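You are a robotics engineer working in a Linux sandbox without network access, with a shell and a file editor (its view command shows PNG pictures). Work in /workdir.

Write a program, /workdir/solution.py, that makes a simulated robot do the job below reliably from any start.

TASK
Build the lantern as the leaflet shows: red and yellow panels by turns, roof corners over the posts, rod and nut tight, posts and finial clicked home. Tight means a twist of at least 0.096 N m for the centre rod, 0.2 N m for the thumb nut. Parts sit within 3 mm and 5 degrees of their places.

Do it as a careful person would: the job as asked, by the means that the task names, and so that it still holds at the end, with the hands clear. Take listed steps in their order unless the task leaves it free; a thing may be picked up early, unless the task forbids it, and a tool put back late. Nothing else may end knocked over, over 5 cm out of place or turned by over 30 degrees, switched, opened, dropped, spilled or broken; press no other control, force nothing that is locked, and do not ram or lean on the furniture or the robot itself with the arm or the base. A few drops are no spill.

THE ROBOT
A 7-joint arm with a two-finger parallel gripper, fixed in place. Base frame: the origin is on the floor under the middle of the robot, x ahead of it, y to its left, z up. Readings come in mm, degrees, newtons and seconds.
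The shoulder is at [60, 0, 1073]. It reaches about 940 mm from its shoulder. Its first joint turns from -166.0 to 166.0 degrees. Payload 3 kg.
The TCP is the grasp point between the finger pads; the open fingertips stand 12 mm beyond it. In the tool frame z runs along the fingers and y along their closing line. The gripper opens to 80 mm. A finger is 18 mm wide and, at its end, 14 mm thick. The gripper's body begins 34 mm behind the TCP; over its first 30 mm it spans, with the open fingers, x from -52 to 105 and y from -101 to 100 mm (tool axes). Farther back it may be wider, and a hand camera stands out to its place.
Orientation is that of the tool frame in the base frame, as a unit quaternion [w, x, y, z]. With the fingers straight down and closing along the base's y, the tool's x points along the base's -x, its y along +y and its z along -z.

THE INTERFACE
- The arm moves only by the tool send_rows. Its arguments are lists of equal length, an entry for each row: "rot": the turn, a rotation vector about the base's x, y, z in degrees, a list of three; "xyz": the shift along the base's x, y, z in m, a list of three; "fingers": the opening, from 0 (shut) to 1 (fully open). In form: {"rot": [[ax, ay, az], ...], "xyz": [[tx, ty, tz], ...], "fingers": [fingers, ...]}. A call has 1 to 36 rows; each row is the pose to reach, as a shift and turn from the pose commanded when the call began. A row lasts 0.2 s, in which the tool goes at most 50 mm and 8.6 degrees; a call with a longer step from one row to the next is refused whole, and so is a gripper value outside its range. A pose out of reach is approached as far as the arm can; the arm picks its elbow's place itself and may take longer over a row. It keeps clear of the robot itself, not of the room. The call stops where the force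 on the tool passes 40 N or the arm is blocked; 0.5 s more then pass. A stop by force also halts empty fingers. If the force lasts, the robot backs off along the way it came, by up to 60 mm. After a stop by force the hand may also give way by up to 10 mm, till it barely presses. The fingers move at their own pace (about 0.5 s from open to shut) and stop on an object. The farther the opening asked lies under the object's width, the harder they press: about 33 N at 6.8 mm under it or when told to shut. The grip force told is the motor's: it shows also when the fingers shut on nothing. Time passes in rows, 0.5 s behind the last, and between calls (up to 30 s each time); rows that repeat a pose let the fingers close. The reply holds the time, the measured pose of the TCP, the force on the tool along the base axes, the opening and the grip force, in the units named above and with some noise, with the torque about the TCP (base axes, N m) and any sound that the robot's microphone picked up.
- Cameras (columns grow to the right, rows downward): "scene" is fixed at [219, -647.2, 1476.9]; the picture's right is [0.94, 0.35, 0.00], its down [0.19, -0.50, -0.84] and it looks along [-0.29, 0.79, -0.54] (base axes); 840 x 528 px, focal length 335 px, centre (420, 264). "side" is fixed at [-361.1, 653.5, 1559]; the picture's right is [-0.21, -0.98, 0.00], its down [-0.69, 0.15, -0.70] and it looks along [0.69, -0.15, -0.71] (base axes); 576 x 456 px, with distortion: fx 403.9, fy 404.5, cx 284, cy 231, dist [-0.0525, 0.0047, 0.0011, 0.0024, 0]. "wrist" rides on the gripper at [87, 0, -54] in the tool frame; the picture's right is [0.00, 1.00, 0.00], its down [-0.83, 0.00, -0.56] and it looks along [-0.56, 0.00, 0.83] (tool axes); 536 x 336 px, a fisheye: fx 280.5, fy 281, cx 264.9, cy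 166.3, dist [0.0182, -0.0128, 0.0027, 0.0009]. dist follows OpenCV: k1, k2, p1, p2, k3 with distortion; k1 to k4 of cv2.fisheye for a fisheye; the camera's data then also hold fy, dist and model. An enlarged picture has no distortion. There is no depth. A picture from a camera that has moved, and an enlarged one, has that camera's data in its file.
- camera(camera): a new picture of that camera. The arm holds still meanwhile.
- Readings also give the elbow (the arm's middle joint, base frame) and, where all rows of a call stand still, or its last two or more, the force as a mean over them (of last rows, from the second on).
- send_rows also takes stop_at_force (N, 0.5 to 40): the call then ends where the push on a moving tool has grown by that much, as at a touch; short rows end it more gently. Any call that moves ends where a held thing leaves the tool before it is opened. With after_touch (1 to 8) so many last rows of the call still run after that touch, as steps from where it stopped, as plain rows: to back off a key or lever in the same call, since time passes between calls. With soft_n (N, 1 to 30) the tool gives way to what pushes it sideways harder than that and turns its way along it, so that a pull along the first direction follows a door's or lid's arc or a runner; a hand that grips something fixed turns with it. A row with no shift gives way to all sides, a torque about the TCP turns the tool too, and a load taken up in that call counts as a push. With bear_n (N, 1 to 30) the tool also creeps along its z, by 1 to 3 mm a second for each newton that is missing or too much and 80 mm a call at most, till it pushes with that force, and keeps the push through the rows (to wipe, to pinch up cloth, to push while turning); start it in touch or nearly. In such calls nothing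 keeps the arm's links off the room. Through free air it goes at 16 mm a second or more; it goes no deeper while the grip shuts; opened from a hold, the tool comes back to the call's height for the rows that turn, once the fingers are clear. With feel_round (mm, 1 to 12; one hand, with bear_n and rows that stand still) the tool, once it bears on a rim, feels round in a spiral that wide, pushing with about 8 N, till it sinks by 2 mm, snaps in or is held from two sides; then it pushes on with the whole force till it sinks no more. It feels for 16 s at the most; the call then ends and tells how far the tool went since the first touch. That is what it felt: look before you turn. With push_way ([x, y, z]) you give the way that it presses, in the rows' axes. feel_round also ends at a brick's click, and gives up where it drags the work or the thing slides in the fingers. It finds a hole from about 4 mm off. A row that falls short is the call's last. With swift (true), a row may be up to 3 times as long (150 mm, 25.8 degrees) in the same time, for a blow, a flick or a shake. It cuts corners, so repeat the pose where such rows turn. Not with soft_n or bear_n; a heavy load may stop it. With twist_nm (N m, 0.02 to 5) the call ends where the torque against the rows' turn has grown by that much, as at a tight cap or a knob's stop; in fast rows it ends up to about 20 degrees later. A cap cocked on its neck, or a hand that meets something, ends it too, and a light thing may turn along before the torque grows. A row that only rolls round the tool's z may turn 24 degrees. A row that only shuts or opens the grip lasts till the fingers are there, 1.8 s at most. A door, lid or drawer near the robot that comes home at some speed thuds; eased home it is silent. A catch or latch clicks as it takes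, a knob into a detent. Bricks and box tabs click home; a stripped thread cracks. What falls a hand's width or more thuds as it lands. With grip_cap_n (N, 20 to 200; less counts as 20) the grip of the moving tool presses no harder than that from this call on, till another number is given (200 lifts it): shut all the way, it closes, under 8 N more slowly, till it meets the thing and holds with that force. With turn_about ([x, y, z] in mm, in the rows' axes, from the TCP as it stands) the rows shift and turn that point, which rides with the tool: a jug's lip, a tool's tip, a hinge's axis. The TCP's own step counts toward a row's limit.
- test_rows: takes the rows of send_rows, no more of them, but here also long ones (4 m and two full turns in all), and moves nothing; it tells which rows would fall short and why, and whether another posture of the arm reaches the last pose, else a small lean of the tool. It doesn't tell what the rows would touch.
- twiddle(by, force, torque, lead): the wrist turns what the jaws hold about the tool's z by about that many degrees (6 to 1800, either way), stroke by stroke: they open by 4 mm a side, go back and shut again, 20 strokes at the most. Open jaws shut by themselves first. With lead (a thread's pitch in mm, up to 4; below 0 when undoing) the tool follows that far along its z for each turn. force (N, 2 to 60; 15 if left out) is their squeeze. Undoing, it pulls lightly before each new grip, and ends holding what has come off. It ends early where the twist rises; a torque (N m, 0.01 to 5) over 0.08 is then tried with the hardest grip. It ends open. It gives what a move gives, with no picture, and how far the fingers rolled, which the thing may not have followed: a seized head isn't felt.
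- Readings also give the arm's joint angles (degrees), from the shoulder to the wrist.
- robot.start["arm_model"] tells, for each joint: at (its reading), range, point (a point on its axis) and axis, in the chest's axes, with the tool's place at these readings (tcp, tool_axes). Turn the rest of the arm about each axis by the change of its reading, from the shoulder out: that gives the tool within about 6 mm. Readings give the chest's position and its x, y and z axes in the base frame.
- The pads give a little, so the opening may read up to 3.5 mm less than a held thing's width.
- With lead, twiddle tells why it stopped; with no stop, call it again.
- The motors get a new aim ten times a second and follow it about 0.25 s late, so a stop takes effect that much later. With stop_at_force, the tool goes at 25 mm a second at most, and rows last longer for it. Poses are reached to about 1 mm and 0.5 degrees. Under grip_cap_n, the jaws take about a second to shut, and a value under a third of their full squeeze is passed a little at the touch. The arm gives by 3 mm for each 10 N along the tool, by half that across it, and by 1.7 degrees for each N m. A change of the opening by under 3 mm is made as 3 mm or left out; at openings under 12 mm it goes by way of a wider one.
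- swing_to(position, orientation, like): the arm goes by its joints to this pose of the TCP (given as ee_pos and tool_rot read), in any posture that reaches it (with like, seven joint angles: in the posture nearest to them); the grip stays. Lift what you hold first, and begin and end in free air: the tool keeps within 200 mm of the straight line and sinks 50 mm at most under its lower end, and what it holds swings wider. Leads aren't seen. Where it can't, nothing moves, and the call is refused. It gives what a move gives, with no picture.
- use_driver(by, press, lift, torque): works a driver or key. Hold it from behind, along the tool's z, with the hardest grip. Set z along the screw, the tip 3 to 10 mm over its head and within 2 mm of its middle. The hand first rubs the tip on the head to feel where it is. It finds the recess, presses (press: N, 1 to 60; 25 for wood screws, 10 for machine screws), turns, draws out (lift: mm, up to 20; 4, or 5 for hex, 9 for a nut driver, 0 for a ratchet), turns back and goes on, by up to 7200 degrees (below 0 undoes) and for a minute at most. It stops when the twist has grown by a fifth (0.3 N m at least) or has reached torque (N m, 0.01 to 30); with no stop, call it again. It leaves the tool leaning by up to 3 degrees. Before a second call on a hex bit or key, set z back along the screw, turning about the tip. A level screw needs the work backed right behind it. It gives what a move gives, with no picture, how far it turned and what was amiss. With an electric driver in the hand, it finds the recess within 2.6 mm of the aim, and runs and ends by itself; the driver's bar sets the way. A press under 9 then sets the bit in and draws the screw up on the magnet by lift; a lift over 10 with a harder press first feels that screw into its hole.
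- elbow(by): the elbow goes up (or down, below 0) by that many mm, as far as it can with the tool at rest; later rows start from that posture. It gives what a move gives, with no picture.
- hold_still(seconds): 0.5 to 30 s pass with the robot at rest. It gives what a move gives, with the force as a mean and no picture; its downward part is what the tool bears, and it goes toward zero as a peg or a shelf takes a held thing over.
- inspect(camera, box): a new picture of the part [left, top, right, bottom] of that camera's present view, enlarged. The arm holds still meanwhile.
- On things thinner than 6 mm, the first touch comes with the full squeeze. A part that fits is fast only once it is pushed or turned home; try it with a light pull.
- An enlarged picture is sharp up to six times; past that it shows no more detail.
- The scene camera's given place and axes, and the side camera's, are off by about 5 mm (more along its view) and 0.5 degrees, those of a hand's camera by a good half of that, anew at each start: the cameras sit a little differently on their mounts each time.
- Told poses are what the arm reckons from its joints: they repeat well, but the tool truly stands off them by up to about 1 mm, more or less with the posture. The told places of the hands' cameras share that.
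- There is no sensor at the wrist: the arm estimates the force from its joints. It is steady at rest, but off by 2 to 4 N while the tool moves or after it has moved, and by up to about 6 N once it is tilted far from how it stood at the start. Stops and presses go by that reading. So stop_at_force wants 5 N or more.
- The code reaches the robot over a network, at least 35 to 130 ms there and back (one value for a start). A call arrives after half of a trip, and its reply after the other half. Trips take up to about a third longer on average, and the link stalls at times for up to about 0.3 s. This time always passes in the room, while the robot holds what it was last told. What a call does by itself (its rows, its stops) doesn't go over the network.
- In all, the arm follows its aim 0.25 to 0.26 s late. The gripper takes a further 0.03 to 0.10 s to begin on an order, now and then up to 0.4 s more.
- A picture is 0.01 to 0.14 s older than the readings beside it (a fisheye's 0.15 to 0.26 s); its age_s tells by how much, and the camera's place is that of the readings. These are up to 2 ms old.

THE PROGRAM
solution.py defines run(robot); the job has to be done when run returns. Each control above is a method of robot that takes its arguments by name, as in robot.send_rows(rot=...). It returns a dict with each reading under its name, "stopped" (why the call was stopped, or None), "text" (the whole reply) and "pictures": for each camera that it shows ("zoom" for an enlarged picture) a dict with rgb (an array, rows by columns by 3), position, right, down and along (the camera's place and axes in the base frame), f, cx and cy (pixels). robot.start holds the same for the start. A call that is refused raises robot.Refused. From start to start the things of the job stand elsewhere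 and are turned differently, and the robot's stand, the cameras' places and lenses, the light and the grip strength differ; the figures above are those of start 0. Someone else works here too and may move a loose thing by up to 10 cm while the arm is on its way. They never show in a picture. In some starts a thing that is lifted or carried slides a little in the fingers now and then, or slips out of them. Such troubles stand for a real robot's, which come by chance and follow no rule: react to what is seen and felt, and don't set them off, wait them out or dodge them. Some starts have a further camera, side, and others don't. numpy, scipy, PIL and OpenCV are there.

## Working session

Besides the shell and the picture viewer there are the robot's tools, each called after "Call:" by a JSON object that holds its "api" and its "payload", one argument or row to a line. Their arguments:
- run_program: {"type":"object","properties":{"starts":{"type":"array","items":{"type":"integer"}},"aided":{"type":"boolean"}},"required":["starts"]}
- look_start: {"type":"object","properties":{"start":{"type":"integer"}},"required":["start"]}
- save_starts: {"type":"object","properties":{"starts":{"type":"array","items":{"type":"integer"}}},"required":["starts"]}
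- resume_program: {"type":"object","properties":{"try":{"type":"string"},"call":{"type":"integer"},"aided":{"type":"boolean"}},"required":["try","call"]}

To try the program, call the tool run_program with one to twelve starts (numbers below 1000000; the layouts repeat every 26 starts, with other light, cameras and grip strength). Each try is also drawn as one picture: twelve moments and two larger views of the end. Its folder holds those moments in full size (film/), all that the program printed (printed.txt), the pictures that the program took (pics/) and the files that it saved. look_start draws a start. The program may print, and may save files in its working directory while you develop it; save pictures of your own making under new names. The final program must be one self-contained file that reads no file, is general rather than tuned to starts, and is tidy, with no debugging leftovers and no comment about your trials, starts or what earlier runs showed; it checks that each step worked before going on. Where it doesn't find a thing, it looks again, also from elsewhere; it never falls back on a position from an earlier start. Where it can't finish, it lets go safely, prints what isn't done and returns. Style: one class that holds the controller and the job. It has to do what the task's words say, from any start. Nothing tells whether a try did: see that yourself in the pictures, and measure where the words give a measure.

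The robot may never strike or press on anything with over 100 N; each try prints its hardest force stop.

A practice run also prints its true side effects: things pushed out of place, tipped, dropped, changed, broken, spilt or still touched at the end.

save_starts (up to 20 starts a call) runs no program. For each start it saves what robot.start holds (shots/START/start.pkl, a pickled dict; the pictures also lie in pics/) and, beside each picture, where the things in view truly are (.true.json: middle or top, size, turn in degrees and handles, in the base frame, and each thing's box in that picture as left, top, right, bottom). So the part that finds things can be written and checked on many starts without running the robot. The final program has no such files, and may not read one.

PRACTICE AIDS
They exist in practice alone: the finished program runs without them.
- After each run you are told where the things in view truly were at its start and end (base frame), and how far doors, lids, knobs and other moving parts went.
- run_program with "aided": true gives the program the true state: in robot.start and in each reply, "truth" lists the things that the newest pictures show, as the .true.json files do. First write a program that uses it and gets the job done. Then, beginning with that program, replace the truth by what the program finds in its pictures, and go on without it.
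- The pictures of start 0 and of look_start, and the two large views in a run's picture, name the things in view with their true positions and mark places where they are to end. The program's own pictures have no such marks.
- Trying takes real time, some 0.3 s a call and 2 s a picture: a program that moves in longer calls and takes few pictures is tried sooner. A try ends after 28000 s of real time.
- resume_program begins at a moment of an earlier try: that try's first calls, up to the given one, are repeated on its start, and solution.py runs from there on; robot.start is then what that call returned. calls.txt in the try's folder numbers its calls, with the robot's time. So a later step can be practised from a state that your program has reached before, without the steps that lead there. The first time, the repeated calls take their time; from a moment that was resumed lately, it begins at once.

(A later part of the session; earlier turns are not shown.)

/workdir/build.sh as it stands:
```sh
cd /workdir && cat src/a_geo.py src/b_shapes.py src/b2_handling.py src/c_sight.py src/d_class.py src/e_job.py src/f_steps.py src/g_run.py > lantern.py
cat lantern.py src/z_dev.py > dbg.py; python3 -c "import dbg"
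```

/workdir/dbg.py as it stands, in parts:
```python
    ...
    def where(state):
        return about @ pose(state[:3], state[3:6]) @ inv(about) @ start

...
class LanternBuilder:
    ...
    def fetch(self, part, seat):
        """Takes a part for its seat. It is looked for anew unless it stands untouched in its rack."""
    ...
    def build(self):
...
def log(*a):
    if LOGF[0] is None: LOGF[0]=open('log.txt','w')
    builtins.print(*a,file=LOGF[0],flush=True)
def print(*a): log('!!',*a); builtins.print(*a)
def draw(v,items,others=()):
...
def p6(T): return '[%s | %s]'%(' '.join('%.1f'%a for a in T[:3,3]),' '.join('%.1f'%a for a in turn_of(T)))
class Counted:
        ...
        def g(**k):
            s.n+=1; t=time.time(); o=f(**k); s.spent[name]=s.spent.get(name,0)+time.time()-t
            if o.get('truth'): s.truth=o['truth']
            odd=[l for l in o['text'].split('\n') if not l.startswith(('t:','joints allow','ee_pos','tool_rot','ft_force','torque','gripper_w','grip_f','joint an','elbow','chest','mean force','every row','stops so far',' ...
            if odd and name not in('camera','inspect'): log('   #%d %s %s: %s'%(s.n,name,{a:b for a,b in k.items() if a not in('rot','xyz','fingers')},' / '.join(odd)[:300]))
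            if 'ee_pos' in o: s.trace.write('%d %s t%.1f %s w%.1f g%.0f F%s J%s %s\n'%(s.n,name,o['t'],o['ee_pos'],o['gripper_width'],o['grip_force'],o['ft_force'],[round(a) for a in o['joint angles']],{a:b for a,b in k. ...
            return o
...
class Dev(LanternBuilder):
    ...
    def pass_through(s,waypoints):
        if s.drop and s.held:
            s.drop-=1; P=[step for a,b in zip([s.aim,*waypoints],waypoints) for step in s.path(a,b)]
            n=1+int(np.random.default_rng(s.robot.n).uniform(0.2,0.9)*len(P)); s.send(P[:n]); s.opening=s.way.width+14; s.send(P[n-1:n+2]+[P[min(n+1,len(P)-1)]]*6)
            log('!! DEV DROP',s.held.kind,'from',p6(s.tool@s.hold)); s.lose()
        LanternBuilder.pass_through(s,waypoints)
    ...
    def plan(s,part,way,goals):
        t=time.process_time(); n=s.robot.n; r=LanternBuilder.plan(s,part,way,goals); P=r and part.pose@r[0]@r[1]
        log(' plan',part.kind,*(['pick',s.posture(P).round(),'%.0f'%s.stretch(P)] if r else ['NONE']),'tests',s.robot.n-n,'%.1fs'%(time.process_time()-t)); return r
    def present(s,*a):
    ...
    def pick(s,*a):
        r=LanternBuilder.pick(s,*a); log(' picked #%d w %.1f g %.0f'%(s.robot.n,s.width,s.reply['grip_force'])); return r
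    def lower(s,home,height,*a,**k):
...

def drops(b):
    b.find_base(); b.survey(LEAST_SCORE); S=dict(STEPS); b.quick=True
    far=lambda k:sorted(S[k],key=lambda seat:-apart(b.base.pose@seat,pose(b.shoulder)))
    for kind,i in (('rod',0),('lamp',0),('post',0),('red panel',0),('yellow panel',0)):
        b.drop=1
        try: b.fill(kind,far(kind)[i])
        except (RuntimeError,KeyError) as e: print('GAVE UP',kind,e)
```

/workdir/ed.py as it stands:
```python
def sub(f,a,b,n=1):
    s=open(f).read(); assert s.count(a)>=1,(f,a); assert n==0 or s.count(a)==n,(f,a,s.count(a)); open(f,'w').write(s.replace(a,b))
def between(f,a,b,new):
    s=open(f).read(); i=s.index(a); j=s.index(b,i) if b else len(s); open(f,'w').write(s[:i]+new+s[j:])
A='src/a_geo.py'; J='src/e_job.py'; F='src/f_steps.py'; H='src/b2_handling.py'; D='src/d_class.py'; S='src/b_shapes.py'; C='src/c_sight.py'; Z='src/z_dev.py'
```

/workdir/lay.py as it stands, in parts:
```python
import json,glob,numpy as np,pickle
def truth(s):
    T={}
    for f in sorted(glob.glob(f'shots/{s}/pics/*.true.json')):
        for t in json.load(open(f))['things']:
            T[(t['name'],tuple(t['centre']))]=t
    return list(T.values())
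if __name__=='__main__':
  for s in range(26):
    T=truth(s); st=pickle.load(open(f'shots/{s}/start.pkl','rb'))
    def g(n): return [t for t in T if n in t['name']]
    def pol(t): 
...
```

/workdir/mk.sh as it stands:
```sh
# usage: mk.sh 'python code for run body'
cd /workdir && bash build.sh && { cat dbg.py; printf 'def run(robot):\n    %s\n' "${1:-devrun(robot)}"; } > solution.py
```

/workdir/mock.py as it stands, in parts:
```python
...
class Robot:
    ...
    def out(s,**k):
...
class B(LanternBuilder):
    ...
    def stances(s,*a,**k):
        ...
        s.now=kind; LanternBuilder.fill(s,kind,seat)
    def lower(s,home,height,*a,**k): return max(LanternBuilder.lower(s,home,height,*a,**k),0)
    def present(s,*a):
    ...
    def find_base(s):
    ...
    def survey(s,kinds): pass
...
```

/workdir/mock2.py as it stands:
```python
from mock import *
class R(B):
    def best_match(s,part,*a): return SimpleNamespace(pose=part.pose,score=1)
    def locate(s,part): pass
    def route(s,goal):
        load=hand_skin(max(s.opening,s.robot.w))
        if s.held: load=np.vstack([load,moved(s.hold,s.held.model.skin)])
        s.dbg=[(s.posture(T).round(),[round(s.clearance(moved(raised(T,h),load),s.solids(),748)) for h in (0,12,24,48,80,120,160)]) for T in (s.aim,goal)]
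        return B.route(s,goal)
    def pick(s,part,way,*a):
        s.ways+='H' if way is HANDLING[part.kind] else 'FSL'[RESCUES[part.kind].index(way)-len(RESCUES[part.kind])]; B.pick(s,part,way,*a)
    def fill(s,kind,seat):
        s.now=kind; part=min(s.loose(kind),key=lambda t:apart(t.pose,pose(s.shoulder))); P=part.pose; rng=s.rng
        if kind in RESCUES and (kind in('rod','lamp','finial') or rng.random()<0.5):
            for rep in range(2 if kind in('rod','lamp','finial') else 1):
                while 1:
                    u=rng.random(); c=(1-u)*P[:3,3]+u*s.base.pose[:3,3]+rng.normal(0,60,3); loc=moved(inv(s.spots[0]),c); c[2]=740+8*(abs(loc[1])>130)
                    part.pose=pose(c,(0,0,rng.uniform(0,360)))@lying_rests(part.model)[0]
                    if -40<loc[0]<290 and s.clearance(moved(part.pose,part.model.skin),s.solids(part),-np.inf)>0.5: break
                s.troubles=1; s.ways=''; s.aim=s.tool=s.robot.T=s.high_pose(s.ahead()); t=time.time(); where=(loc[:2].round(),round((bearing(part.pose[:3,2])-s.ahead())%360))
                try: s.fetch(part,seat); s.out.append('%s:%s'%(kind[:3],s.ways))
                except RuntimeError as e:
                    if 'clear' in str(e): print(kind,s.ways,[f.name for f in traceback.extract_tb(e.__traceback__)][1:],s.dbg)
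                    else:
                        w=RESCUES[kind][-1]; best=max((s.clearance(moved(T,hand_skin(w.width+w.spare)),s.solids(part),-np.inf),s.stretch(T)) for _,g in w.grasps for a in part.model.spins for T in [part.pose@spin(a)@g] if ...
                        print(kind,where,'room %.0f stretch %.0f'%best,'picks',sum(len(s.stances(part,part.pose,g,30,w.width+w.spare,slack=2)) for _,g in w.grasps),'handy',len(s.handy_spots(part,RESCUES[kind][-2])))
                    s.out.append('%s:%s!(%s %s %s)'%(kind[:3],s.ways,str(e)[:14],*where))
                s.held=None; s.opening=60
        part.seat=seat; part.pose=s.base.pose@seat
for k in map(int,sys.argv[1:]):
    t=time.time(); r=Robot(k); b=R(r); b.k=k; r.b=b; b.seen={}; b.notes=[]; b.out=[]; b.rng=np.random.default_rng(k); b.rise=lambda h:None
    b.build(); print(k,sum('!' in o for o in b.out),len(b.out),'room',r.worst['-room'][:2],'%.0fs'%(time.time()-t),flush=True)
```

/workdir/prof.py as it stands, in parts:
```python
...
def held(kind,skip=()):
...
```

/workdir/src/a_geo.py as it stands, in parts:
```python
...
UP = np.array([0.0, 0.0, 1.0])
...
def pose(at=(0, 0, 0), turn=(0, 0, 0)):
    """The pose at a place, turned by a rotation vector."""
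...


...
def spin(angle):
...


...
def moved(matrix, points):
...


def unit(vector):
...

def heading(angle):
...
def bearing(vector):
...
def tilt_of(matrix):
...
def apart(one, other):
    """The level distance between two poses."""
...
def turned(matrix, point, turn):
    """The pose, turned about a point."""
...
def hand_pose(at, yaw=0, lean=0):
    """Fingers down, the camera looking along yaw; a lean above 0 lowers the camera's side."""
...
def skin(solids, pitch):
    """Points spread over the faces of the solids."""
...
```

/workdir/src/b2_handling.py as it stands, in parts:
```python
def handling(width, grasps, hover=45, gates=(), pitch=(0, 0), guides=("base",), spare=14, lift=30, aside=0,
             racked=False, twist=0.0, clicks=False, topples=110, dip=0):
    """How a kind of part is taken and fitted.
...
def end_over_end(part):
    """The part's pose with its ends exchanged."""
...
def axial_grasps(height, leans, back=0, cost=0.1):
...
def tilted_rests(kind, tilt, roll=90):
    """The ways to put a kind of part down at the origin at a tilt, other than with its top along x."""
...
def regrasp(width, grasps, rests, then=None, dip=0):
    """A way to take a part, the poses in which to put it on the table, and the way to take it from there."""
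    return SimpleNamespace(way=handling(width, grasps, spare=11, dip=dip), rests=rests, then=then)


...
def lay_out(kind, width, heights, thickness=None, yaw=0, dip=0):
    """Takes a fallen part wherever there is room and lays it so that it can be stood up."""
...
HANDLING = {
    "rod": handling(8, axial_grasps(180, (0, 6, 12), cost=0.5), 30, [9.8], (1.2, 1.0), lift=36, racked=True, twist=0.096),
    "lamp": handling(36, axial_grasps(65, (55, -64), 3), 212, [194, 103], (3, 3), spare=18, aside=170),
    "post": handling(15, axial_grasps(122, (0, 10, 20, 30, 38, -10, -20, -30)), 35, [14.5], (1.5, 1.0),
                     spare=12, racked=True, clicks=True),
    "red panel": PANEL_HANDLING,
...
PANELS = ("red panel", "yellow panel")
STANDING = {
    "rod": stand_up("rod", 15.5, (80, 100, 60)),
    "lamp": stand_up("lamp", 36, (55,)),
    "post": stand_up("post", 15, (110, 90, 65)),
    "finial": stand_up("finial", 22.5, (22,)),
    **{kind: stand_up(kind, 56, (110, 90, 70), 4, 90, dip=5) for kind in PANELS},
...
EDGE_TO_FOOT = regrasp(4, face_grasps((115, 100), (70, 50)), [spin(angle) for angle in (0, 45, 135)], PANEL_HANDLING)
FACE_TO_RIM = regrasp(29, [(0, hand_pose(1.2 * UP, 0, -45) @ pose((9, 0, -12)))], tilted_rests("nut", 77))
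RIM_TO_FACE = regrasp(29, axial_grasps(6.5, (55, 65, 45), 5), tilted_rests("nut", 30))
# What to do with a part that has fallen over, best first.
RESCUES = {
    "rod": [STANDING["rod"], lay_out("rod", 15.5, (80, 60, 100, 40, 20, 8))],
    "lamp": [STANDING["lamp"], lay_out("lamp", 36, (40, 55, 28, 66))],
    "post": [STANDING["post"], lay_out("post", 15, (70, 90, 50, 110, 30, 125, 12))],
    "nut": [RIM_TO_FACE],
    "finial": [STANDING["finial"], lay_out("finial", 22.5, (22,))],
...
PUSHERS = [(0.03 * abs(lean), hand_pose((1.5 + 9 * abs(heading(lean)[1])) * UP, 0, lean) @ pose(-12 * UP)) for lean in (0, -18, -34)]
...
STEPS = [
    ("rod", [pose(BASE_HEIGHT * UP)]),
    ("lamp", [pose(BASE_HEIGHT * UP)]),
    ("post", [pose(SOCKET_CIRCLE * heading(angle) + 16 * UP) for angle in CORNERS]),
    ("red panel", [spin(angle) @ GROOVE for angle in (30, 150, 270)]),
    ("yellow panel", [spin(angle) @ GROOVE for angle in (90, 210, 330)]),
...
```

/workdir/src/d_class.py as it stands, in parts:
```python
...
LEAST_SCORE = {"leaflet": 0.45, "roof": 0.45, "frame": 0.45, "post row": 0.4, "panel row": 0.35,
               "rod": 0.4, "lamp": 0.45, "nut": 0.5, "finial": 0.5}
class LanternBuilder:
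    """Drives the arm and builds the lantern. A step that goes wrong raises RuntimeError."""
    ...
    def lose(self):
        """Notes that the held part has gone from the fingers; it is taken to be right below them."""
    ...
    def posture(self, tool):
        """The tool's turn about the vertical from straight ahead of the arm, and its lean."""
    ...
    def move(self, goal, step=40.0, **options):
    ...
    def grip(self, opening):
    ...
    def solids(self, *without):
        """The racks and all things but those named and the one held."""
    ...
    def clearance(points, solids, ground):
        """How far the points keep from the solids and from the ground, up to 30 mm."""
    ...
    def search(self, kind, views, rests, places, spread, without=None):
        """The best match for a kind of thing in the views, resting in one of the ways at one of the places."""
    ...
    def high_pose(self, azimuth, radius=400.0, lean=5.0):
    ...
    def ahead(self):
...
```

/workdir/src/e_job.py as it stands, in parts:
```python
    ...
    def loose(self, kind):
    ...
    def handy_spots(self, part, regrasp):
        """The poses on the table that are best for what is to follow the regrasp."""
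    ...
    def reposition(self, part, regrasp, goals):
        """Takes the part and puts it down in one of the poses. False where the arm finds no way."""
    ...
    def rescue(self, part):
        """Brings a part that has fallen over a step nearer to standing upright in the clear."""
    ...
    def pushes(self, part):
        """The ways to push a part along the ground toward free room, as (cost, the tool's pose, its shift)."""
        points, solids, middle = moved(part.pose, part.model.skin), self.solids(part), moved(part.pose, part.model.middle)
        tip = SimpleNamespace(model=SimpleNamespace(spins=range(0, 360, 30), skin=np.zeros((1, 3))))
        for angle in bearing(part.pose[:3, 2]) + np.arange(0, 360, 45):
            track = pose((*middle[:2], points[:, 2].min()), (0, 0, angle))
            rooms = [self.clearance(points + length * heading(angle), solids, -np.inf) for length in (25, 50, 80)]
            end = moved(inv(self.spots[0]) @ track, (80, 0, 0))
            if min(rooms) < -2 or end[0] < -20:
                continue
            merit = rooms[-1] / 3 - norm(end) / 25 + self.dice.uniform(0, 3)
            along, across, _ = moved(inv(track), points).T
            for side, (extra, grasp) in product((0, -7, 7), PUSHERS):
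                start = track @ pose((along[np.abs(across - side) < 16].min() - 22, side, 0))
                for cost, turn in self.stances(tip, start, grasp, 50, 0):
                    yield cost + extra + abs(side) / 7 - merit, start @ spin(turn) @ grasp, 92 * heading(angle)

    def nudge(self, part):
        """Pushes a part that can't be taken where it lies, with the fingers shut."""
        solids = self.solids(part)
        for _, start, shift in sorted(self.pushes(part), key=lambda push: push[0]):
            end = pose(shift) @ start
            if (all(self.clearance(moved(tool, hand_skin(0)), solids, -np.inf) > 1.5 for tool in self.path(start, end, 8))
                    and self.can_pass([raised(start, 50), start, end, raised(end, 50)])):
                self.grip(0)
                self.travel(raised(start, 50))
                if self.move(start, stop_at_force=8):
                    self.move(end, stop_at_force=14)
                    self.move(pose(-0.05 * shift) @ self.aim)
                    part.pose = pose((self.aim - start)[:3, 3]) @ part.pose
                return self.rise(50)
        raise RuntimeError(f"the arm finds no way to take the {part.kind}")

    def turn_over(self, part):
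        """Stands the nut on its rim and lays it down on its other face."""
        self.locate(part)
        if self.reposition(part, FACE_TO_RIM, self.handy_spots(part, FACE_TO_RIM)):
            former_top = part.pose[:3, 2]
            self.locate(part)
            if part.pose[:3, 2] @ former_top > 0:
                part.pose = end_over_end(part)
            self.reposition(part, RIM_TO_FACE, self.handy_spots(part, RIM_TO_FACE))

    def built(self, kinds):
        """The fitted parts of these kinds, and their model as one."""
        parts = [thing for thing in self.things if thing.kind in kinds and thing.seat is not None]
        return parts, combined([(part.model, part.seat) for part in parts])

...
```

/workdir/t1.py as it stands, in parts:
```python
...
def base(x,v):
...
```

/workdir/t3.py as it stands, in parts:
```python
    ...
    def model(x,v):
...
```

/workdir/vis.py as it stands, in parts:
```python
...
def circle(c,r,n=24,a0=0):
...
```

```bash
cd /workdir && python3 - <<'E'
from ed import *
sub('mock.py','    def lower(s,home,height,*a,**k): return max(LanternBuilder.lower(s,home,height,*a,**k),0)','    def lower(s,home,height,*a,**k): return max(LanternBuilder.lower(s,home,height,*a,**k),7 if s.way.twist else 0)')
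open('mock2.py','w').write('''from mock import *
class R(B):
    def best_match(s,part,*a): return SimpleNamespace(pose=part.pose,score=1)
    def locate(s,part): pass
    def pick(s,part,way,*a):
        W=[r.way for r in RESCUES[part.kind]]+[FACE_TO_RIM.way]
        s.ways+='H' if way is HANDLING[part.kind] else str([w is way for w in W].index(True)); B.pick(s,part,way,*a)
    def nudge(s,part):
        t=time.time(); B.nudge(s,part); s.ways+='N(%.0fs)'%(time.time()-t)
    def put_down(s,where):
        part=s.held; B.put_down(s,where)
        if part.kind=='nut':
            t=tilt_of(where); c=moved(where,part.model.middle); a=bearing(where[:3,2]); c[2]=moved(where,part.model.skin)[:,2].min()+(14.4 if t>60 else 6.25)
            part.pose=pose(c,(0,0,a))@pose(turn=(0,90 if t>60 else 0,0))@pose(-part.model.middle)
    def fill(s,kind,seat):
        s.now=kind; part=min(s.loose(kind),key=lambda t:apart(t.pose,pose(s.shoulder))); P=part.pose; rng=s.rng
        if kind=='nut':
            s.ways=''; s.no_thread=True; s.troubles=1; s.aim=s.tool=s.robot.T=s.high_pose(s.ahead())
            try: s.fetch(part,seat); s.out.append('flip:'+s.ways)
            except RuntimeError as e: s.out.append('flip:%s!%s'%(s.ways,e))
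            s.held=None; s.opening=60; part.pose=P
        if kind in RESCUES and (kind in('rod','lamp','finial','nut') or rng.random()<0.5):
            for rep in range(2 if kind in('rod','lamp') else 1):
                while 1:
                    u=rng.random(); c=(1-u)*P[:3,3]+u*s.base.pose[:3,3]+rng.normal(0,60,3); loc=moved(inv(s.spots[0]),c); c[2]=740+8*(abs(loc[1])>130)
                    part.pose=pose(c,(0,0,rng.uniform(0,360)))@tilted_rests(kind,90,90*(rng.random()<0.75))[0]
                    if -40<loc[0]<290 and s.clearance(moved(part.pose,part.model.skin),s.solids(part),-np.inf)>0.5: break
                s.troubles=1; s.ways=''; s.aim=s.tool=s.robot.T=s.high_pose(s.ahead()); t=time.time(); where=(loc[:2].round(),round((bearing(part.pose[:3,2])-s.ahead())%360))
                try: s.fetch(part,seat); s.out.append('%s:%s'%(kind[:3],s.ways))
                except RuntimeError as e: s.out.append('%s:%s!(%s %s %s)'%(kind[:3],s.ways,str(e)[:18],*where))
                s.held=None; s.opening=60
        part.seat=seat; part.pose=s.base.pose@seat
for k in map(int,sys.argv[1:]):
    t=time.time(); r=Robot(k); b=R(r); b.k=k; r.b=b; b.seen={}; b.notes=[]; b.out=[]; b.rng=np.random.default_rng(k); b.rise=lambda h:None
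    b.build(); print(k,sum('!' in o for o in b.out),len(b.out),*[o for o in b.out if len(o.split(':')[1])>2],'room',r.worst['-room'][:2],'%.0fs'%(time.time()-t),flush=True)
''')
E
(timeout 560 python3 mock2.py 0 1 2 3 4 > m1.txt 2>&1 &  timeout 560 python3 mock2.py 5 6 7 8 9 > m2.txt 2>&1; wait); cat m1.txt m2.txt | cut -c1-400
```

```text
0 2 14 rod:10H rod:10H pos:10H pos:N(1s)!(the arm finds no w [246. 448.] 245) flip:1N(3s)N(5s)N(4s)N(5s)N(3s)!the nut does not stay upright room (6, 'red panel') 206s
1 4 14 rod:!(the arm finds no w [207. 139.] 26) lam:!(the arm finds no w [ 118. -390.] 114) lam:!(the arm finds no w [ 164. -122.] 7) pos:10H pos:10H red:30H flip:1N(2s)!the arm finds no way to take the nut room (4, 'nut') 191s
5 3 15 lam:N(1s)H red:!(the arm finds no w [ 213. -125.] 203) yel:!(the arm finds no w [ 243. -108.] 54) flip:1N(3s)!the arm finds no way to take the nut room (4, 'nut') 129s
6 4 14 rod:10H red:21H red:21H yel:!(the arm finds no w [  42. -200.] 345) yel:!(the arm finds no w [265. -89.] 41) flip:1N(3s)!the arm finds no way to take the nut fin:N(7s)1!(there is no clear  [ 68. 145.] 13) room (4, 'nut') 189s
7 2 8 lam:!(the arm finds no w [ 133. -333.] 70) pos:10H flip:1N(3s)N(7s)N(3s)N(7s)N(3s)!the nut does not stay upright room (4, 'nut') 117s
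```

```bash
cd /workdir && python3 - <<'E'
from ed import *
sub(H,'''FACE_TO_RIM = regrasp(29, [(0, hand_pose(1.2 * UP, 0, -45) @ pose((9, 0, -12)))], tilted_rests("nut", 77))
RIM_TO_FACE = regrasp(29, axial_grasps(6.5, (55, 65, 45), 5), tilted_rests("nut", 30))
''','''RIM_TO_FACE = regrasp(29, axial_grasps(6.5, (55, 65, 45), 5), tilted_rests("nut", 30))
FACE_TO_RIM = regrasp(29, [(0, hand_pose(11.3 * UP, 0, 135) @ pose((9, 0, -12)))], tilted_rests("nut", 103), RIM_TO_FACE.way)
''')
between(J,'    def turn_over(self','    def built(self','''    def turn_over(self, part):
        """Stands the nut, which lies upside down, on its rim and lays it down on its other face."""
        self.locate(part)
        part.pose = end_over_end(part)
        if self.reposition(part, FACE_TO_RIM, self.handy_spots(part, FACE_TO_RIM)):
            top = part.pose[:3, 2]
            self.locate(part)
            if part.pose[:3, 2] @ top < 0:
                part.pose = end_over_end(part)
            self.reposition(part, RIM_TO_FACE, self.handy_spots(part, RIM_TO_FACE))

''')
sub('mock2.py',"        t=time.time(); B.nudge(s,part); s.ways+='N(%.0fs)'%(time.time()-t)","""        try: B.nudge(s,part); s.ways+='N'
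        except RuntimeError: pickle.dump(dict(k=s.k,part=part,things=s.things,racks=s.racks,spots=s.spots),open('v/nw_%d_%d.pkl'%(s.k,len(s.out)),'wb')); raise""")
sub('mock2.py',"if len(o.split(':')[1])>2]","if len(o.split(':')[1])>2 and o[4:] not in('10H','21H')]")
E
bash build.sh; rm -f v/nw_*; (timeout 560 python3 mock2.py 0 1 2  > m1.txt 2>&1 &  timeout 560 python3 mock2.py 5 6 7  > m2.txt 2>&1; wait); cat m1.txt m2.txt | cut -c1-400
```

```text
0 1 14 pos:N!(the arm finds no w [246. 448.] 245) flip:10H room (6, 'red panel') 200s
1 3 14 rod:!(the arm finds no w [207. 139.] 26) lam:!(the arm finds no w [ 118. -390.] 114) lam:!(the arm finds no w [ 164. -122.] 7) red:30H flip:10H room (0, 'red panel') 206s
5 2 15 red:!(the arm finds no w [ 213. -125.] 203) yel:!(the arm finds no w [ 243. -108.] 54) flip:10H room (0, 'rod') 139s
6 3 14 yel:!(the arm finds no w [  42. -200.] 345) yel:!(the arm finds no w [265. -89.] 41) flip:10H fin:N1!(there is no clear  [ 68. 145.] 13) room (-1, 'red panel') 205s
7 1 8 lam:!(the arm finds no w [ 133. -333.] 70) flip:10H room (-4, 'nut') 108s
```

```bash
cd /workdir && cat > t19.py <<'E'
from mock import *
import glob
ims=[]
for f in sorted(glob.glob('v/nw_*.pkl')):
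    d=pickle.load(open(f,'rb')); r=Robot(d['k']); s=B(r); r.b=s; s.table=740; s.things=d['things']; s.racks=d['racks']; s.spots=d['spots']; s.base=s.things[0]; s.troubles=1; part=d['part']
    P=list(s.pushes(part)); W=inv(s.spots[0]); solids=s.solids(part)
    pts=moved(part.pose,part.model.skin)
    dirs=[round(min(s.clearance(pts+l*heading(a),solids,-np.inf) for l in (25,50,80))) for a in bearing(part.pose[:3,2])+np.arange(0,360,45)]
    print(f[5:-4],part.kind,len(P),dirs)
    im=np.full((330,400,3),255,np.uint8); c=moved(W,moved(part.pose,part.model.middle))
    def dot(Q,col):
        Q=moved(W,Q)-c
        for q in Q: cv2.circle(im,(int(200-q[1]*0.8),int(165-q[0]*0.8)),1,col,-1)
    for sol in sorted(solids,key=lambda x:x[0][2,3]): h=int(np.clip(sol[0][2,3]+sol[1][2]-740,0,150)); dot(skin([sol],3),(220-h,220-h,220-h))
    dot(pts,(0,0,255)); cv2.putText(im,f[5:-4],(4,16),0,0.5,(255,0,0),1); ims.append(im)
ims+=[ims[0]*0]*(-len(ims)%4); cv2.imwrite('v/a.png',np.vstack([np.hstack(ims[i:i+4]) for i in range(0,len(ims),4)]))
E
python3 t19.py
```

```text
0_5 post 0 [6, -10, 14, 30, 30, 30, 30, -4]
1_1 rod 13 [7, -10, -10, -10, 7, -16, -16, -15]
1_2 lamp 3 [-4, -4, 3, 30, 10, -9, -9, -8]
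1_3 lamp 8 [9, -15, -15, -15, 8, -9, -9, -9]
2_9 yellow panel 2 [4, -4, -4, -4, -4, -4, -4, -4]
5_11 yellow panel 11 [4, 4, 4, 4, 4, -4, -4, -4]
5_9 red panel 28 [4, -4, -4, -4, 4, 4, 4, 4]
6_10 yellow panel 6 [4, 4, 4, 15, 22, -4, -4, -4]
6_9 yellow panel 66 [3, 3, 3, 3, -4, -4, 3, 3]
7_2 lamp 0 [-9, -4, -4, -6, 25, -2, -9, -9]
```

View /workdir/v/a.png

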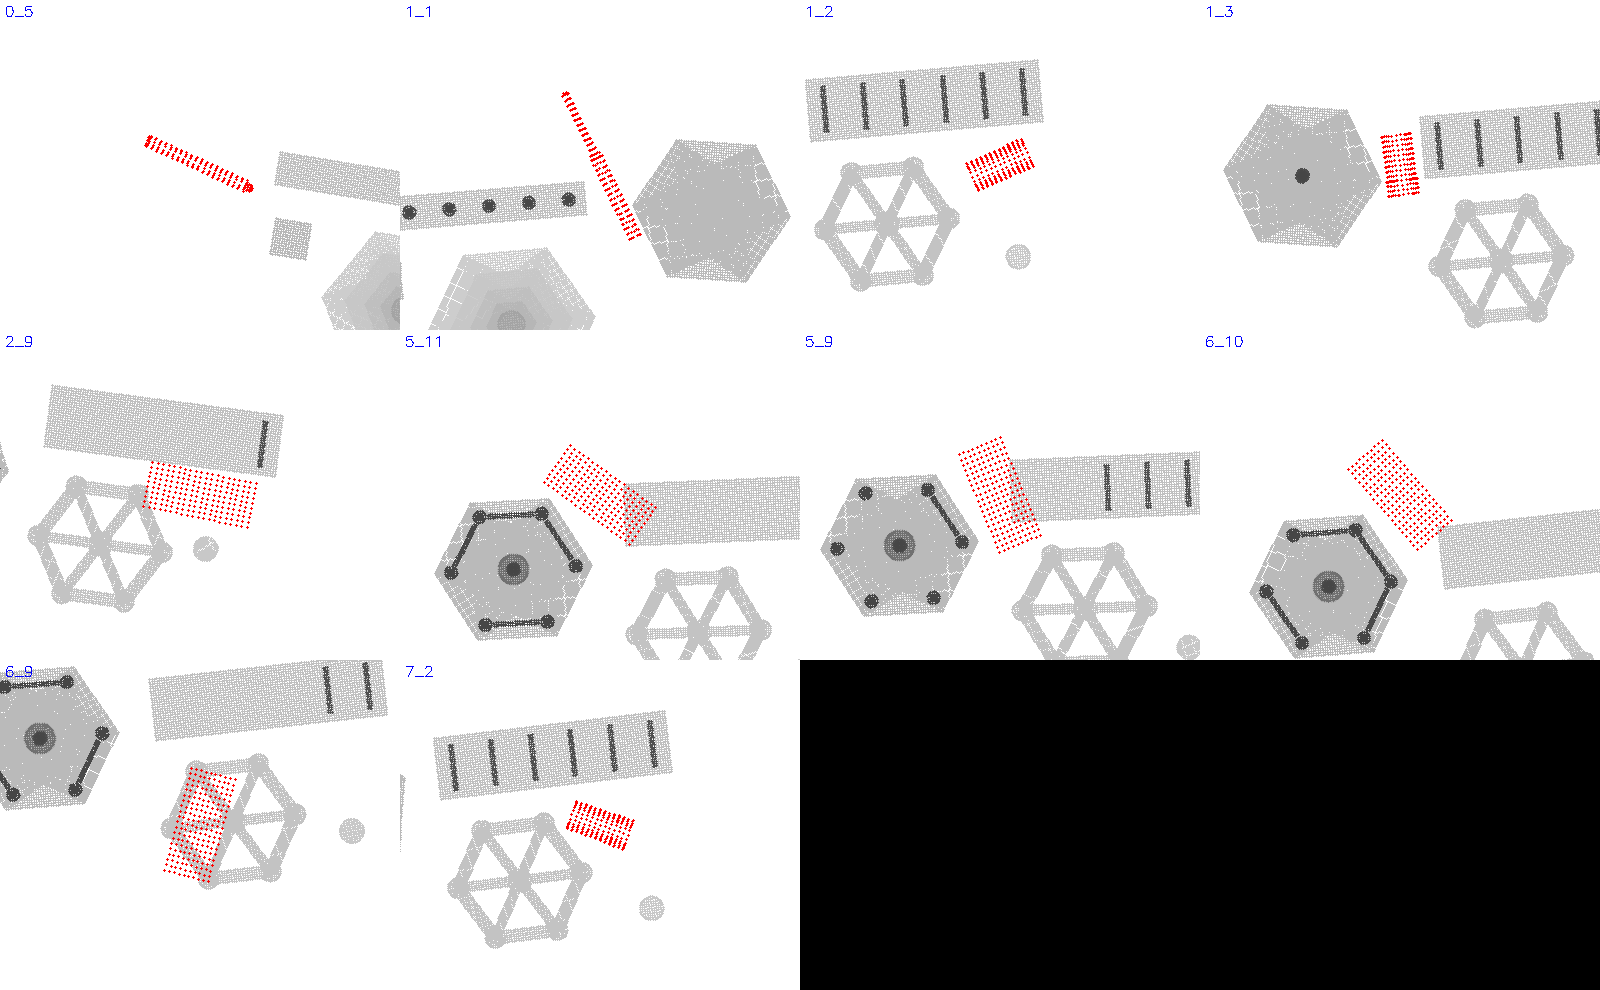

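```bash
cd /workdir && python3 - <<'E'
from ed import *
sub(H,'''lay_out("rod", 15.5, (80, 60, 100, 40, 20, 8))],''','''lay_out("rod", 15.5, (80, 60, 100, 40, 20, 8)), lay_out("rod", 7.6, (128, 150, 185), 15.5)],''')
sub(H,'''lay_out("lamp", 36, (40, 55, 28, 66))],''','''lay_out("lamp", 36, (40, 55, 28, 66)),
             regrasp(74.5, [(0, pose((0, 10, 37.2), (-90, 0, 0)) @ hand_pose((0, 0, 0)))], tilted_rests("lamp", 90), STANDING["lamp"].way)],''')
sub(H,'handling(width, grasps, spare=11, dip=dip)','handling(width, grasps, spare=min(11, 80 - width), dip=dip)')
between(J,'        for angle in bearing(part.pose[:3, 2]) + np.arange(0, 360, 45):','    def nudge(','''        for angle, length in product(bearing(part.pose[:3, 2]) + np.arange(0, 360, 45), (80, 40)):
            track = pose((*middle[:2], points[:, 2].min()), (0, 0, angle))
            rooms = [self.clearance(points + share * length * heading(angle), solids, -np.inf) for share in (0.3, 0.6, 1)]
            end = moved(inv(self.spots[0]) @ track, (length, 0, 0))
            if min(rooms) < -2 or end[0] < -20:
                continue
            merit = rooms[-1] / 3 - norm(end) / 25 + self.dice.uniform(0, 3)
            along, across, _ = moved(inv(track), points).T
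            for side, (extra, grasp) in product((0, -7, 7), PUSHERS):
                start = track @ pose((along[np.abs(across - side) < 16].min() - 22, side, 0))
                for cost, turn in self.stances(tip, start, grasp, 50, 0):
                    yield cost + extra + abs(side) / 7 - merit, start @ spin(turn) @ grasp, (length + 10) * heading(angle)

''')
sub(J,'self.move(pose(-0.05 * shift) @ self.aim)','self.move(pose(-4 * unit(shift)) @ self.aim)')
between(Z,'def drops(b):',None,'''def drops(b):
    b.find_base(); b.survey(LEAST_SCORE); b.spots+=[pose(r.pose[:3,3],(0,0,b.ahead())) for r in b.loose("roof")]; b.quick=True
    rng=np.random.default_rng(int(b.base.pose[0,3]*10)); fails=0
    for kind,seats in STEPS:
        for seat in sorted(seats,key=lambda seat:-apart(b.base.pose@seat,pose(b.shoulder))):
            b.drop=int(rng.random()<(0.55 if kind=='post' or kind in PANELS else 0.9)); b.drop_low=b.drop and rng.random()<0.4
            if kind=='nut' and rng.random()<0.75: b.no_thread=True; b.drop=b.drop_low=0
            try: b.fill(kind,seat)
            except (RuntimeError,KeyError) as e:
                print('GAVE UP',kind,e)
                part=min(b.loose(kind),key=lambda t:apart(t.pose,pose(b.shoulder)),default=None)
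                if kind in('rod','frame','roof','nut'): return
                if getattr(b,'current',None) is not None and b.current.seat is None: b.current.kind='junk'
''')
sub(Z,"        r=LanternBuilder.pick(s,*a); log(' picked #%d w %.1f g %.0f'%(s.robot.n,s.width,s.reply['grip_force'])); return r","""        s.current=a[0]; r=LanternBuilder.pick(s,*a); log(' picked #%d w %.1f g %.0f'%(s.robot.n,s.width,s.reply['grip_force']))
        if s.drop_low:
            s.drop=s.drop_low=0; g=np.random.default_rng(s.robot.n); T=pose(g.normal(0,2,3)*(1,1,0)+(0,0,4))@turned(s.aim,s.aim[:3,3],g.normal(0,2.5,3)); s.move(T); s.grip(s.way.width+10)
            log('!! DEV DROP LOW',s.held.kind); s.lose()
        return r
    drop_low=0
    def nudge(s,part):
        p=part.pose; log('!! NUDGE',part.kind); LanternBuilder.nudge(s,part); log(' nudged #%d'%s.robot.n,(part.pose-p)[:3,3].round(),s.posture(s.aim).round())
    def turn_over(s,part):
        log('!! TURN OVER'); LanternBuilder.turn_over(s,part)""")
sub(Z,"n=1+int(np.random.default_rng(s.robot.n).uniform(0.2,0.9)*len(P))","n=min(len(P)-1,1+int(np.random.default_rng(s.robot.n).uniform(0.1,1.0)*len(P)))")
sub(Z,"log('!! DEV DROP',s.held.kind,'from',p6(s.tool@s.hold))","log('!! DEV DROP'); log(' from',p6(s.tool@s.hold))")
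sub(Z,"log('!! DEV DROP LOW',s.held.kind)","log('!! DEV DROP LOW')")
sub(Z,"log(' plan',part.kind,","log(' plan',part.kind,'H' if way is HANDLING[part.kind] else ([r.way is way for r in RESCUES[part.kind]]+[True]).index(True),")
sub(Z,"def print(*a): log('!!',*a); builtins.print(*a)","QUIET=[0]\ndef print(*a):\n    log('!!',*a)\n    if not QUIET[0]: builtins.print(*a)")
sub(Z,"b.quick=True\n","b.quick=True; QUIET[0]=1\n")
E
bash mk.sh 'devrun(robot,None,drops)'; cat > t20.py <<'E'
from mock import *
import glob
for f in sorted(glob.glob('v/nw_*.pkl')):
    d=pickle.load(open(f,'rb')); r=Robot(d['k']); s=B(r); r.b=s; s.table=740; s.things=d['things']; s.racks=d['racks']; s.spots=d['spots']; s.base=s.things[0]; s.troubles=1; part=d['part']; s.seen={}; s.notes=[]
    if 'panel' in part.kind: continue
    s.aim=s.tool=s.robot.T=s.high_pose(s.ahead()); t=time.time(); p=part.pose
    try: s.rescue(part); print(f,part.kind,'ok',s.way and s.way.width,(part.pose-p)[:3,3].round(),'%.0fs'%(time.time()-t))
    except RuntimeError as e: print(f,e)
E
python3 t20.py
```

```text
v/nw_0_5.pkl the arm finds no way to take the post
v/nw_1_1.pkl rod ok 7.6 [  65. -183.   -8.] 20s
v/nw_1_2.pkl lamp ok None [-15.  44.   0.] 19s
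v/nw_1_3.pkl the arm finds no way to take the lamp
v/nw_7_2.pkl lamp ok 74.5 [-342.  317.   -8.] 13s
```

Call:
{"api": "run_program", "payload": {
  "starts": [65,66,67,68],
  "aided": true
}}

```text
start 65: the program ran to its end; ended at 5069 s after 1789 calls; force stops 0; side effects: none; picture: runs/043_start65/film.png
truly, at the start (base frame, mm): lantern base middle [355.0, 526.0, 763.0], turned -45.0 degrees; red panel middle [543.0, 438.0, 814.0], turned -141.0 degrees; yellow panel middle [637.0, 321.0, 814.0], turned -141.0 degrees; red panel middle [575.0, 399.0, 814.0], turned -141.0 degrees; yellow panel middle [669.0, 282.0, 814.0], turned -141.0 degrees; red panel middle [606.0, 360.0, 814.0], turned -141.0 degrees; yellow panel middle [700.0, 243.0, 814.0], turned -141.0 degrees; tube lamp middle [611.0, 215.0, 785.0], turned 45.0 degrees; spoked top frame middle [467.0, 293.0, 760.0], turned -51.0 degrees; lantern roof middle [127.0, 636.0, 772.0], turned -45.0 degrees; centre rod middle [64.0, 792.0, 848.0], turned 45.0 degrees; thumb nut middle [510.0, 161.0, 754.0], turned -60.0 degrees; roof finial middle [-10.0, 718.0, 764.0], turned 45.0 degrees; corner post middle [117.0, 859.0, 820.0], turned 45.0 degrees; corner post middle [152.0, 824.0, 820.0], turned 45.0 degrees; corner post middle [188.0, 788.0, 820.0], turned 45.0 degrees
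truly, at the end (base frame, mm): lantern base middle [355.0, 525.0, 763.0], turned -44.0 degrees; red panel middle [289.0, 542.0, 822.0], turned -104.0 degrees; yellow panel middle [388.0, 494.0, 795.0], turned 106.0 degrees; red panel middle [402.0, 574.0, 822.0], turned -44.0 degrees; yellow panel middle [340.0, 362.0, 747.0], turned 60.0 degrees; red panel middle [373.0, 461.0, 822.0], turned -164.0 degrees; yellow panel middle [308.0, 477.0, 822.0], turned -45.0 degrees; spoked top frame middle [354.0, 525.0, 896.0], turned -44.0 degrees; lantern roof middle [354.0, 526.0, 925.0], turned -104.0 degrees; centre rod middle [355.0, 525.0, 875.0], turned -154.0 degrees; thumb nut middle [355.0, 525.0, 955.0], turned 119.0 degrees; roof finial middle [355.0, 525.0, 981.0], turned 2.0 degrees; corner post middle [335.0, 450.0, 828.0], turned 30.0 degrees; corner post middle [279.0, 504.0, 828.0], turned 28.0 degrees; corner post middle [410.0, 471.0, 828.0], turned -132.0 degrees; corner post middle [299.0, 580.0, 828.0], turned -100.0 degrees
step 18 real 8459 s sim 5068.7

start 66: the program ran to its end; ended at 5164 s after 1529 calls; force stops 0; side effects: nl pane3 on the floor; picture: runs/043_start66/film.png
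truly, at the start (base frame, mm): lantern base middle [473.0, 372.0, 763.0], turned -139.0 degrees; red panel middle [591.0, 271.0, 814.0], turned -134.0 degrees; yellow panel middle [699.0, 167.0, 814.0], turned -134.0 degrees; red panel middle [627.0, 237.0, 814.0], turned -134.0 degrees; yellow panel middle [735.0, 133.0, 814.0], turned -134.0 degrees; red panel middle [663.0, 202.0, 814.0], turned -134.0 degrees; yellow panel middle [771.0, 98.0, 814.0], turned -134.0 degrees; tube lamp middle [673.0, 32.0, 785.0], turned -44.0 degrees; spoked top frame middle [534.0, 118.0, 760.0], turned -44.0 degrees; lantern roof middle [198.0, 495.0, 772.0], turned -45.0 degrees; centre rod middle [134.0, 651.0, 848.0], turned 45.0 degrees; thumb nut middle [632.0, -32.0, 754.0], turned -132.0 degrees; roof finial middle [31.0, 543.0, 759.0], turned -70.0 degrees; corner post middle [188.0, 718.0, 820.0], turned 45.0 degrees; corner post middle [223.0, 682.0, 820.0], turned 45.0 degrees; corner post middle [258.0, 647.0, 820.0], turned 45.0 degrees
truly, at the end (base frame, mm): lantern base middle [473.0, 372.0, 763.0], turned -138.0 degrees; red panel middle [274.0, 318.0, 746.0], turned -97.0 degrees; yellow panel middle [539.0, 386.0, 822.0], turned -78.0 degrees; red panel middle [518.0, 322.0, 822.0], turned -138.0 degrees; yellow panel middle [286.0, -134.0, 2.0], turned -3.0 degrees; red panel middle [407.0, 358.0, 822.0], turned -79.0 degrees; yellow panel middle [452.0, 308.0, 822.0], turned -18.0 degrees; tube lamp middle [473.0, 372.0, 811.0], turned -25.0 degrees; spoked top frame middle [473.0, 372.0, 896.0], turned -18.0 degrees; lantern roof middle [474.0, 372.0, 925.0], turned -139.0 degrees; centre rod middle [473.0, 372.0, 874.0], turned 121.0 degrees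; thumb nut middle [473.0, 372.0, 955.0], turned -29.0 degrees; roof finial middle [28.0, 541.0, 759.0], turned -136.0 degrees; corner post middle [415.0, 320.0, 828.0], turned 46.0 degrees; corner post middle [489.0, 296.0, 828.0], turned 12.0 degrees; corner post middle [399.0, 397.0, 828.0], turned 57.0 degrees
step 17 real 9786 s sim 5163.8

start 67: the program ran to its end; ended at 3454 s after 1282 calls; force stops 1, the hardest at 40 N; side effects: none; picture: runs/043_start67/film.png
truly, at the start (base frame, mm): lantern base middle [426.0, 506.0, 763.0], turned -104.0 degrees; red panel middle [565.0, 384.0, 814.0], turned -124.0 degrees; yellow panel middle [690.0, 300.0, 814.0], turned -124.0 degrees; red panel middle [607.0, 356.0, 814.0], turned -124.0 degrees; yellow panel middle [731.0, 272.0, 814.0], turned -124.0 degrees; red panel middle [648.0, 328.0, 814.0], turned -124.0 degrees; yellow panel middle [772.0, 244.0, 814.0], turned -124.0 degrees; tube lamp middle [674.0, 197.0, 785.0], turned 36.0 degrees; spoked top frame middle [535.0, 223.0, 760.0], turned -34.0 degrees; lantern roof middle [163.0, 601.0, 772.0], turned -45.0 degrees; centre rod middle [99.0, 757.0, 848.0], turned 45.0 degrees; thumb nut middle [638.0, 144.0, 754.0], turned -69.0 degrees; roof finial middle [25.0, 682.0, 764.0], turned 45.0 degrees; corner post middle [152.0, 824.0, 820.0], turned 45.0 degrees; corner post middle [187.0, 788.0, 820.0], turned 45.0 degrees; corner post middle [223.0, 753.0, 820.0], turned 45.0 degrees
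truly, at the end (base frame, mm): lantern base middle [426.0, 504.0, 763.0], turned -107.0 degrees; red panel middle [475.0, 550.0, 822.0], turned -47.0 degrees; yellow panel middle [410.0, 570.0, 822.0], turned -167.0 degrees; red panel middle [361.0, 523.0, 822.0], turned -107.0 degrees; yellow panel middle [491.0, 485.0, 822.0], turned 73.0 degrees; red panel middle [442.0, 439.0, 822.0], turned 13.0 degrees; yellow panel middle [378.0, 457.0, 822.0], turned -47.0 degrees; tube lamp middle [425.0, 504.0, 811.0], turned 51.0 degrees; spoked top frame middle [426.0, 504.0, 896.0], turned 13.0 degrees; lantern roof middle [426.0, 504.0, 925.0], turned -51.0 degrees; centre rod middle [426.0, 504.0, 874.0], turned -113.0 degrees; thumb nut middle [426.0, 504.0, 955.0], turned 150.0 degrees; roof finial middle [20.0, 685.0, 764.0], turned 44.0 degrees; corner post middle [404.0, 429.0, 828.0], turned 11.0 degrees; corner post middle [350.0, 486.0, 828.0], turned -120.0 degrees; corner post middle [350.0, 885.0, 748.0], turned -151.0 degrees
step 17 real 5464 s sim 3454.3

start 68: the program ran to its end; ended at 3255 s after 1185 calls; force stops 0; side effects: none; picture: runs/043_start68/film.png
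truly, at the start (base frame, mm): lantern base middle [517.0, 425.0, 763.0], turned -39.0 degrees; red panel middle [675.0, 357.0, 814.0], turned -135.0 degrees; yellow panel middle [781.0, 251.0, 814.0], turned -135.0 degrees; red panel middle [711.0, 322.0, 814.0], turned -135.0 degrees; yellow panel middle [817.0, 215.0, 814.0], turned -135.0 degrees; red panel middle [746.0, 286.0, 814.0], turned -135.0 degrees; yellow panel middle [852.0, 180.0, 814.0], turned -135.0 degrees; tube lamp middle [788.0, 145.0, 785.0], turned -148.0 degrees; spoked top frame middle [615.0, 205.0, 760.0], turned -45.0 degrees; lantern roof middle [294.0, 563.0, 772.0], turned -48.0 degrees; centre rod middle [209.0, 727.0, 848.0], turned 46.0 degrees; thumb nut middle [719.0, 76.0, 754.0], turned -65.0 degrees; roof finial middle [102.0, 617.0, 759.0], turned 63.0 degrees; corner post middle [261.0, 795.0, 820.0], turned 46.0 degrees; corner post middle [297.0, 760.0, 820.0], turned 46.0 degrees; corner post middle [333.0, 725.0, 820.0], turned 46.0 degrees
truly, at the end (base frame, mm): lantern base middle [517.0, 425.0, 763.0], turned -39.0 degrees; red panel middle [560.0, 477.0, 822.0], turned -40.0 degrees; yellow panel middle [584.0, 414.0, 822.0], turned -100.0 degrees; red panel middle [541.0, 362.0, 822.0], turned -159.0 degrees; yellow panel middle [493.0, 488.0, 822.0], turned -159.0 degrees; red panel middle [451.0, 436.0, 822.0], turned -100.0 degrees; yellow panel middle [475.0, 373.0, 822.0], turned -39.0 degrees; tube lamp middle [518.0, 426.0, 811.0], turned -165.0 degrees; spoked top frame middle [518.0, 426.0, 896.0], turned 21.0 degrees; lantern roof middle [517.0, 426.0, 925.0], turned -98.0 degrees; centre rod middle [517.0, 425.0, 874.0], turned 166.0 degrees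; thumb nut middle [517.0, 426.0, 955.0], turned -179.0 degrees; roof finial middle [42.0, 779.0, 751.0], turned -109.0 degrees; corner post middle [444.0, 397.0, 828.0], turned 6.0 degrees; corner post middle [505.0, 348.0, 828.0], turned 6.0 degrees; corner post middle [457.0, 474.0, 828.0], turned 54.0 degrees
step 17 real 5768 s sim 3255.1
```

```bash
cd /workdir; cat > sm2 <<'E'
#!/usr/bin/env python3
import sys,re,glob
for d in sorted(sum([glob.glob('runs/%s*'%a) for a in sys.argv[1:]],[])):
    steps=[]
    for l in open(d+'/log.txt'):
        l=l.rstrip()
        if l.startswith('--- step'): w=l.split(); steps.append(['%s%s'%(w[2],w[3][:3])])
        elif not steps: continue
        elif l.startswith('!! DEV DROP'): steps[-1].append('LOW' if 'LOW' in l else 'DROP')
        elif l.startswith('!!'):
            t=l[3:].replace('Trying again, as the ','')
            if 'slipped' in t and steps[-1][-1] in('LOW','DROP'): continue
            steps[-1].append('<'+re.sub(r'(red |yellow )?panel |post |rod |lamp |nut |finial |roof |frame ','',t)[:34]+'>')
        elif l.startswith(' plan') and 'NONE' not in l: steps[-1].append(re.search(r' (H|\d) pick',l).group(1))
        elif 'left the tool' in l: steps[-1].append('SLIP')
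        elif 'passed its limit' in l: steps[-1].append('FORCE'+l.split()[0])
        elif 'short' in l and 'test_rows' not in l: steps[-1].append('SHORT'+l.split()[0])
    print(d[5:]); [print('  ',*s) for s in steps if s[1:]!=['H']]
E
chmod +x sm2; ./sm2 043
```

```text
043_start65
   1rod H LOW 1 <NUDGE rod> 0 SLIP <slipped out of the fingers.> 0 H
   2lam H LOW H
   3pos H SLIP <slipped out of the fingers.> H
   5pos H DROP 0 H
   6pos H DROP 1 0 H
   8pos H <is not where it was.> H
   11red H DROP H <is badly held.> <Letting go here, as the is badly h> 1 H
   12yel H DROP <was not found.> <was not found.> <was not found.> <GAVE UP 'enough'>
   13yel H <met something.> <met something.> <met something.> <was not found.> 1 H <slipped out of the fingers.> 1 H <met something.> <met something.> <met something.> <GAVE UP 'enough'>
   14yel H <met something.>
   15fra H DROP H
   16roo H DROP H
   17nut <TURN OVER> 1 SLIP <slipped out of the fingers.> 0 H
   18fin H LOW H <DONE>
043_start66
   1rod H DROP 1 SLIP <slipped out of the fingers.> 0 SLIP <slipped out of the fingers.> SHORT#183 0 H
   2lam H LOW H
   4pos H DROP H
   8pos H LOW 1 0 H
   9red H DROP 1 1 SHORT#672 <arm did not get through.> SHORT#674 SHORT#675 1 SHORT#692 <arm did not get through.> SHORT#693 <Letting go here, as the arm did no> 1 SLIP <slipped out of the fingers.> <GAVE UP 'enough'>
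   10red H <is not where it was.> H
   13yel H DROP <was not found.> <was not found.> <was not found.> <GAVE UP 'enough'>
   15fra H LOW H SLIP <slipped out of the fingers.> H
   16roo H LOW H
   17nut <TURN OVER> 1 0 H <finds no thread.> <does not get down to its thread.> <does not get tight.> <does not get tight.> <does not get tight.> <does not get tight.> <GAVE UP 'enough'> <DONE>
043_start67
   1rod H LOW 2 0 H
   2lam H LOW H
   4pos H DROP H
   6pos H LOW <NUDGE post> <arm finds no way to take the post.> <NUDGE post> <arm finds no way to take the post.> <NUDGE post> <arm finds no way to take the post.> <GAVE UP 'enough'>
   7pos H DROP 1 0 H
   11red H LOW 1 1 H
   12yel H <is not where it was.> H
   13yel H DROP 1 H
   16roo H LOW H
   17nut <TURN OVER> 1 0 H <finds no thread.> <finds no thread.> <finds no thread.> <TURN OVER> 1 0 H FORCE#1180 <has turned with the nut.> <does not stay square.> <does not stay square.> <GAVE UP 'enough'> <DONE>
043_start68
   1rod H LOW 0 H
   2lam H LOW H
   6pos H DROP 1 0 H
   16roo H DROP H
   17nut <TURN OVER> 1 0 H <finds no thread.> <finds no thread.> <does not get down to its thread.> <TURN OVER> 1 <is not where it was.> H <finds no thread.> <does not get tight.> <does not get tight.> <GAVE UP 'enough'> <DONE>
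```

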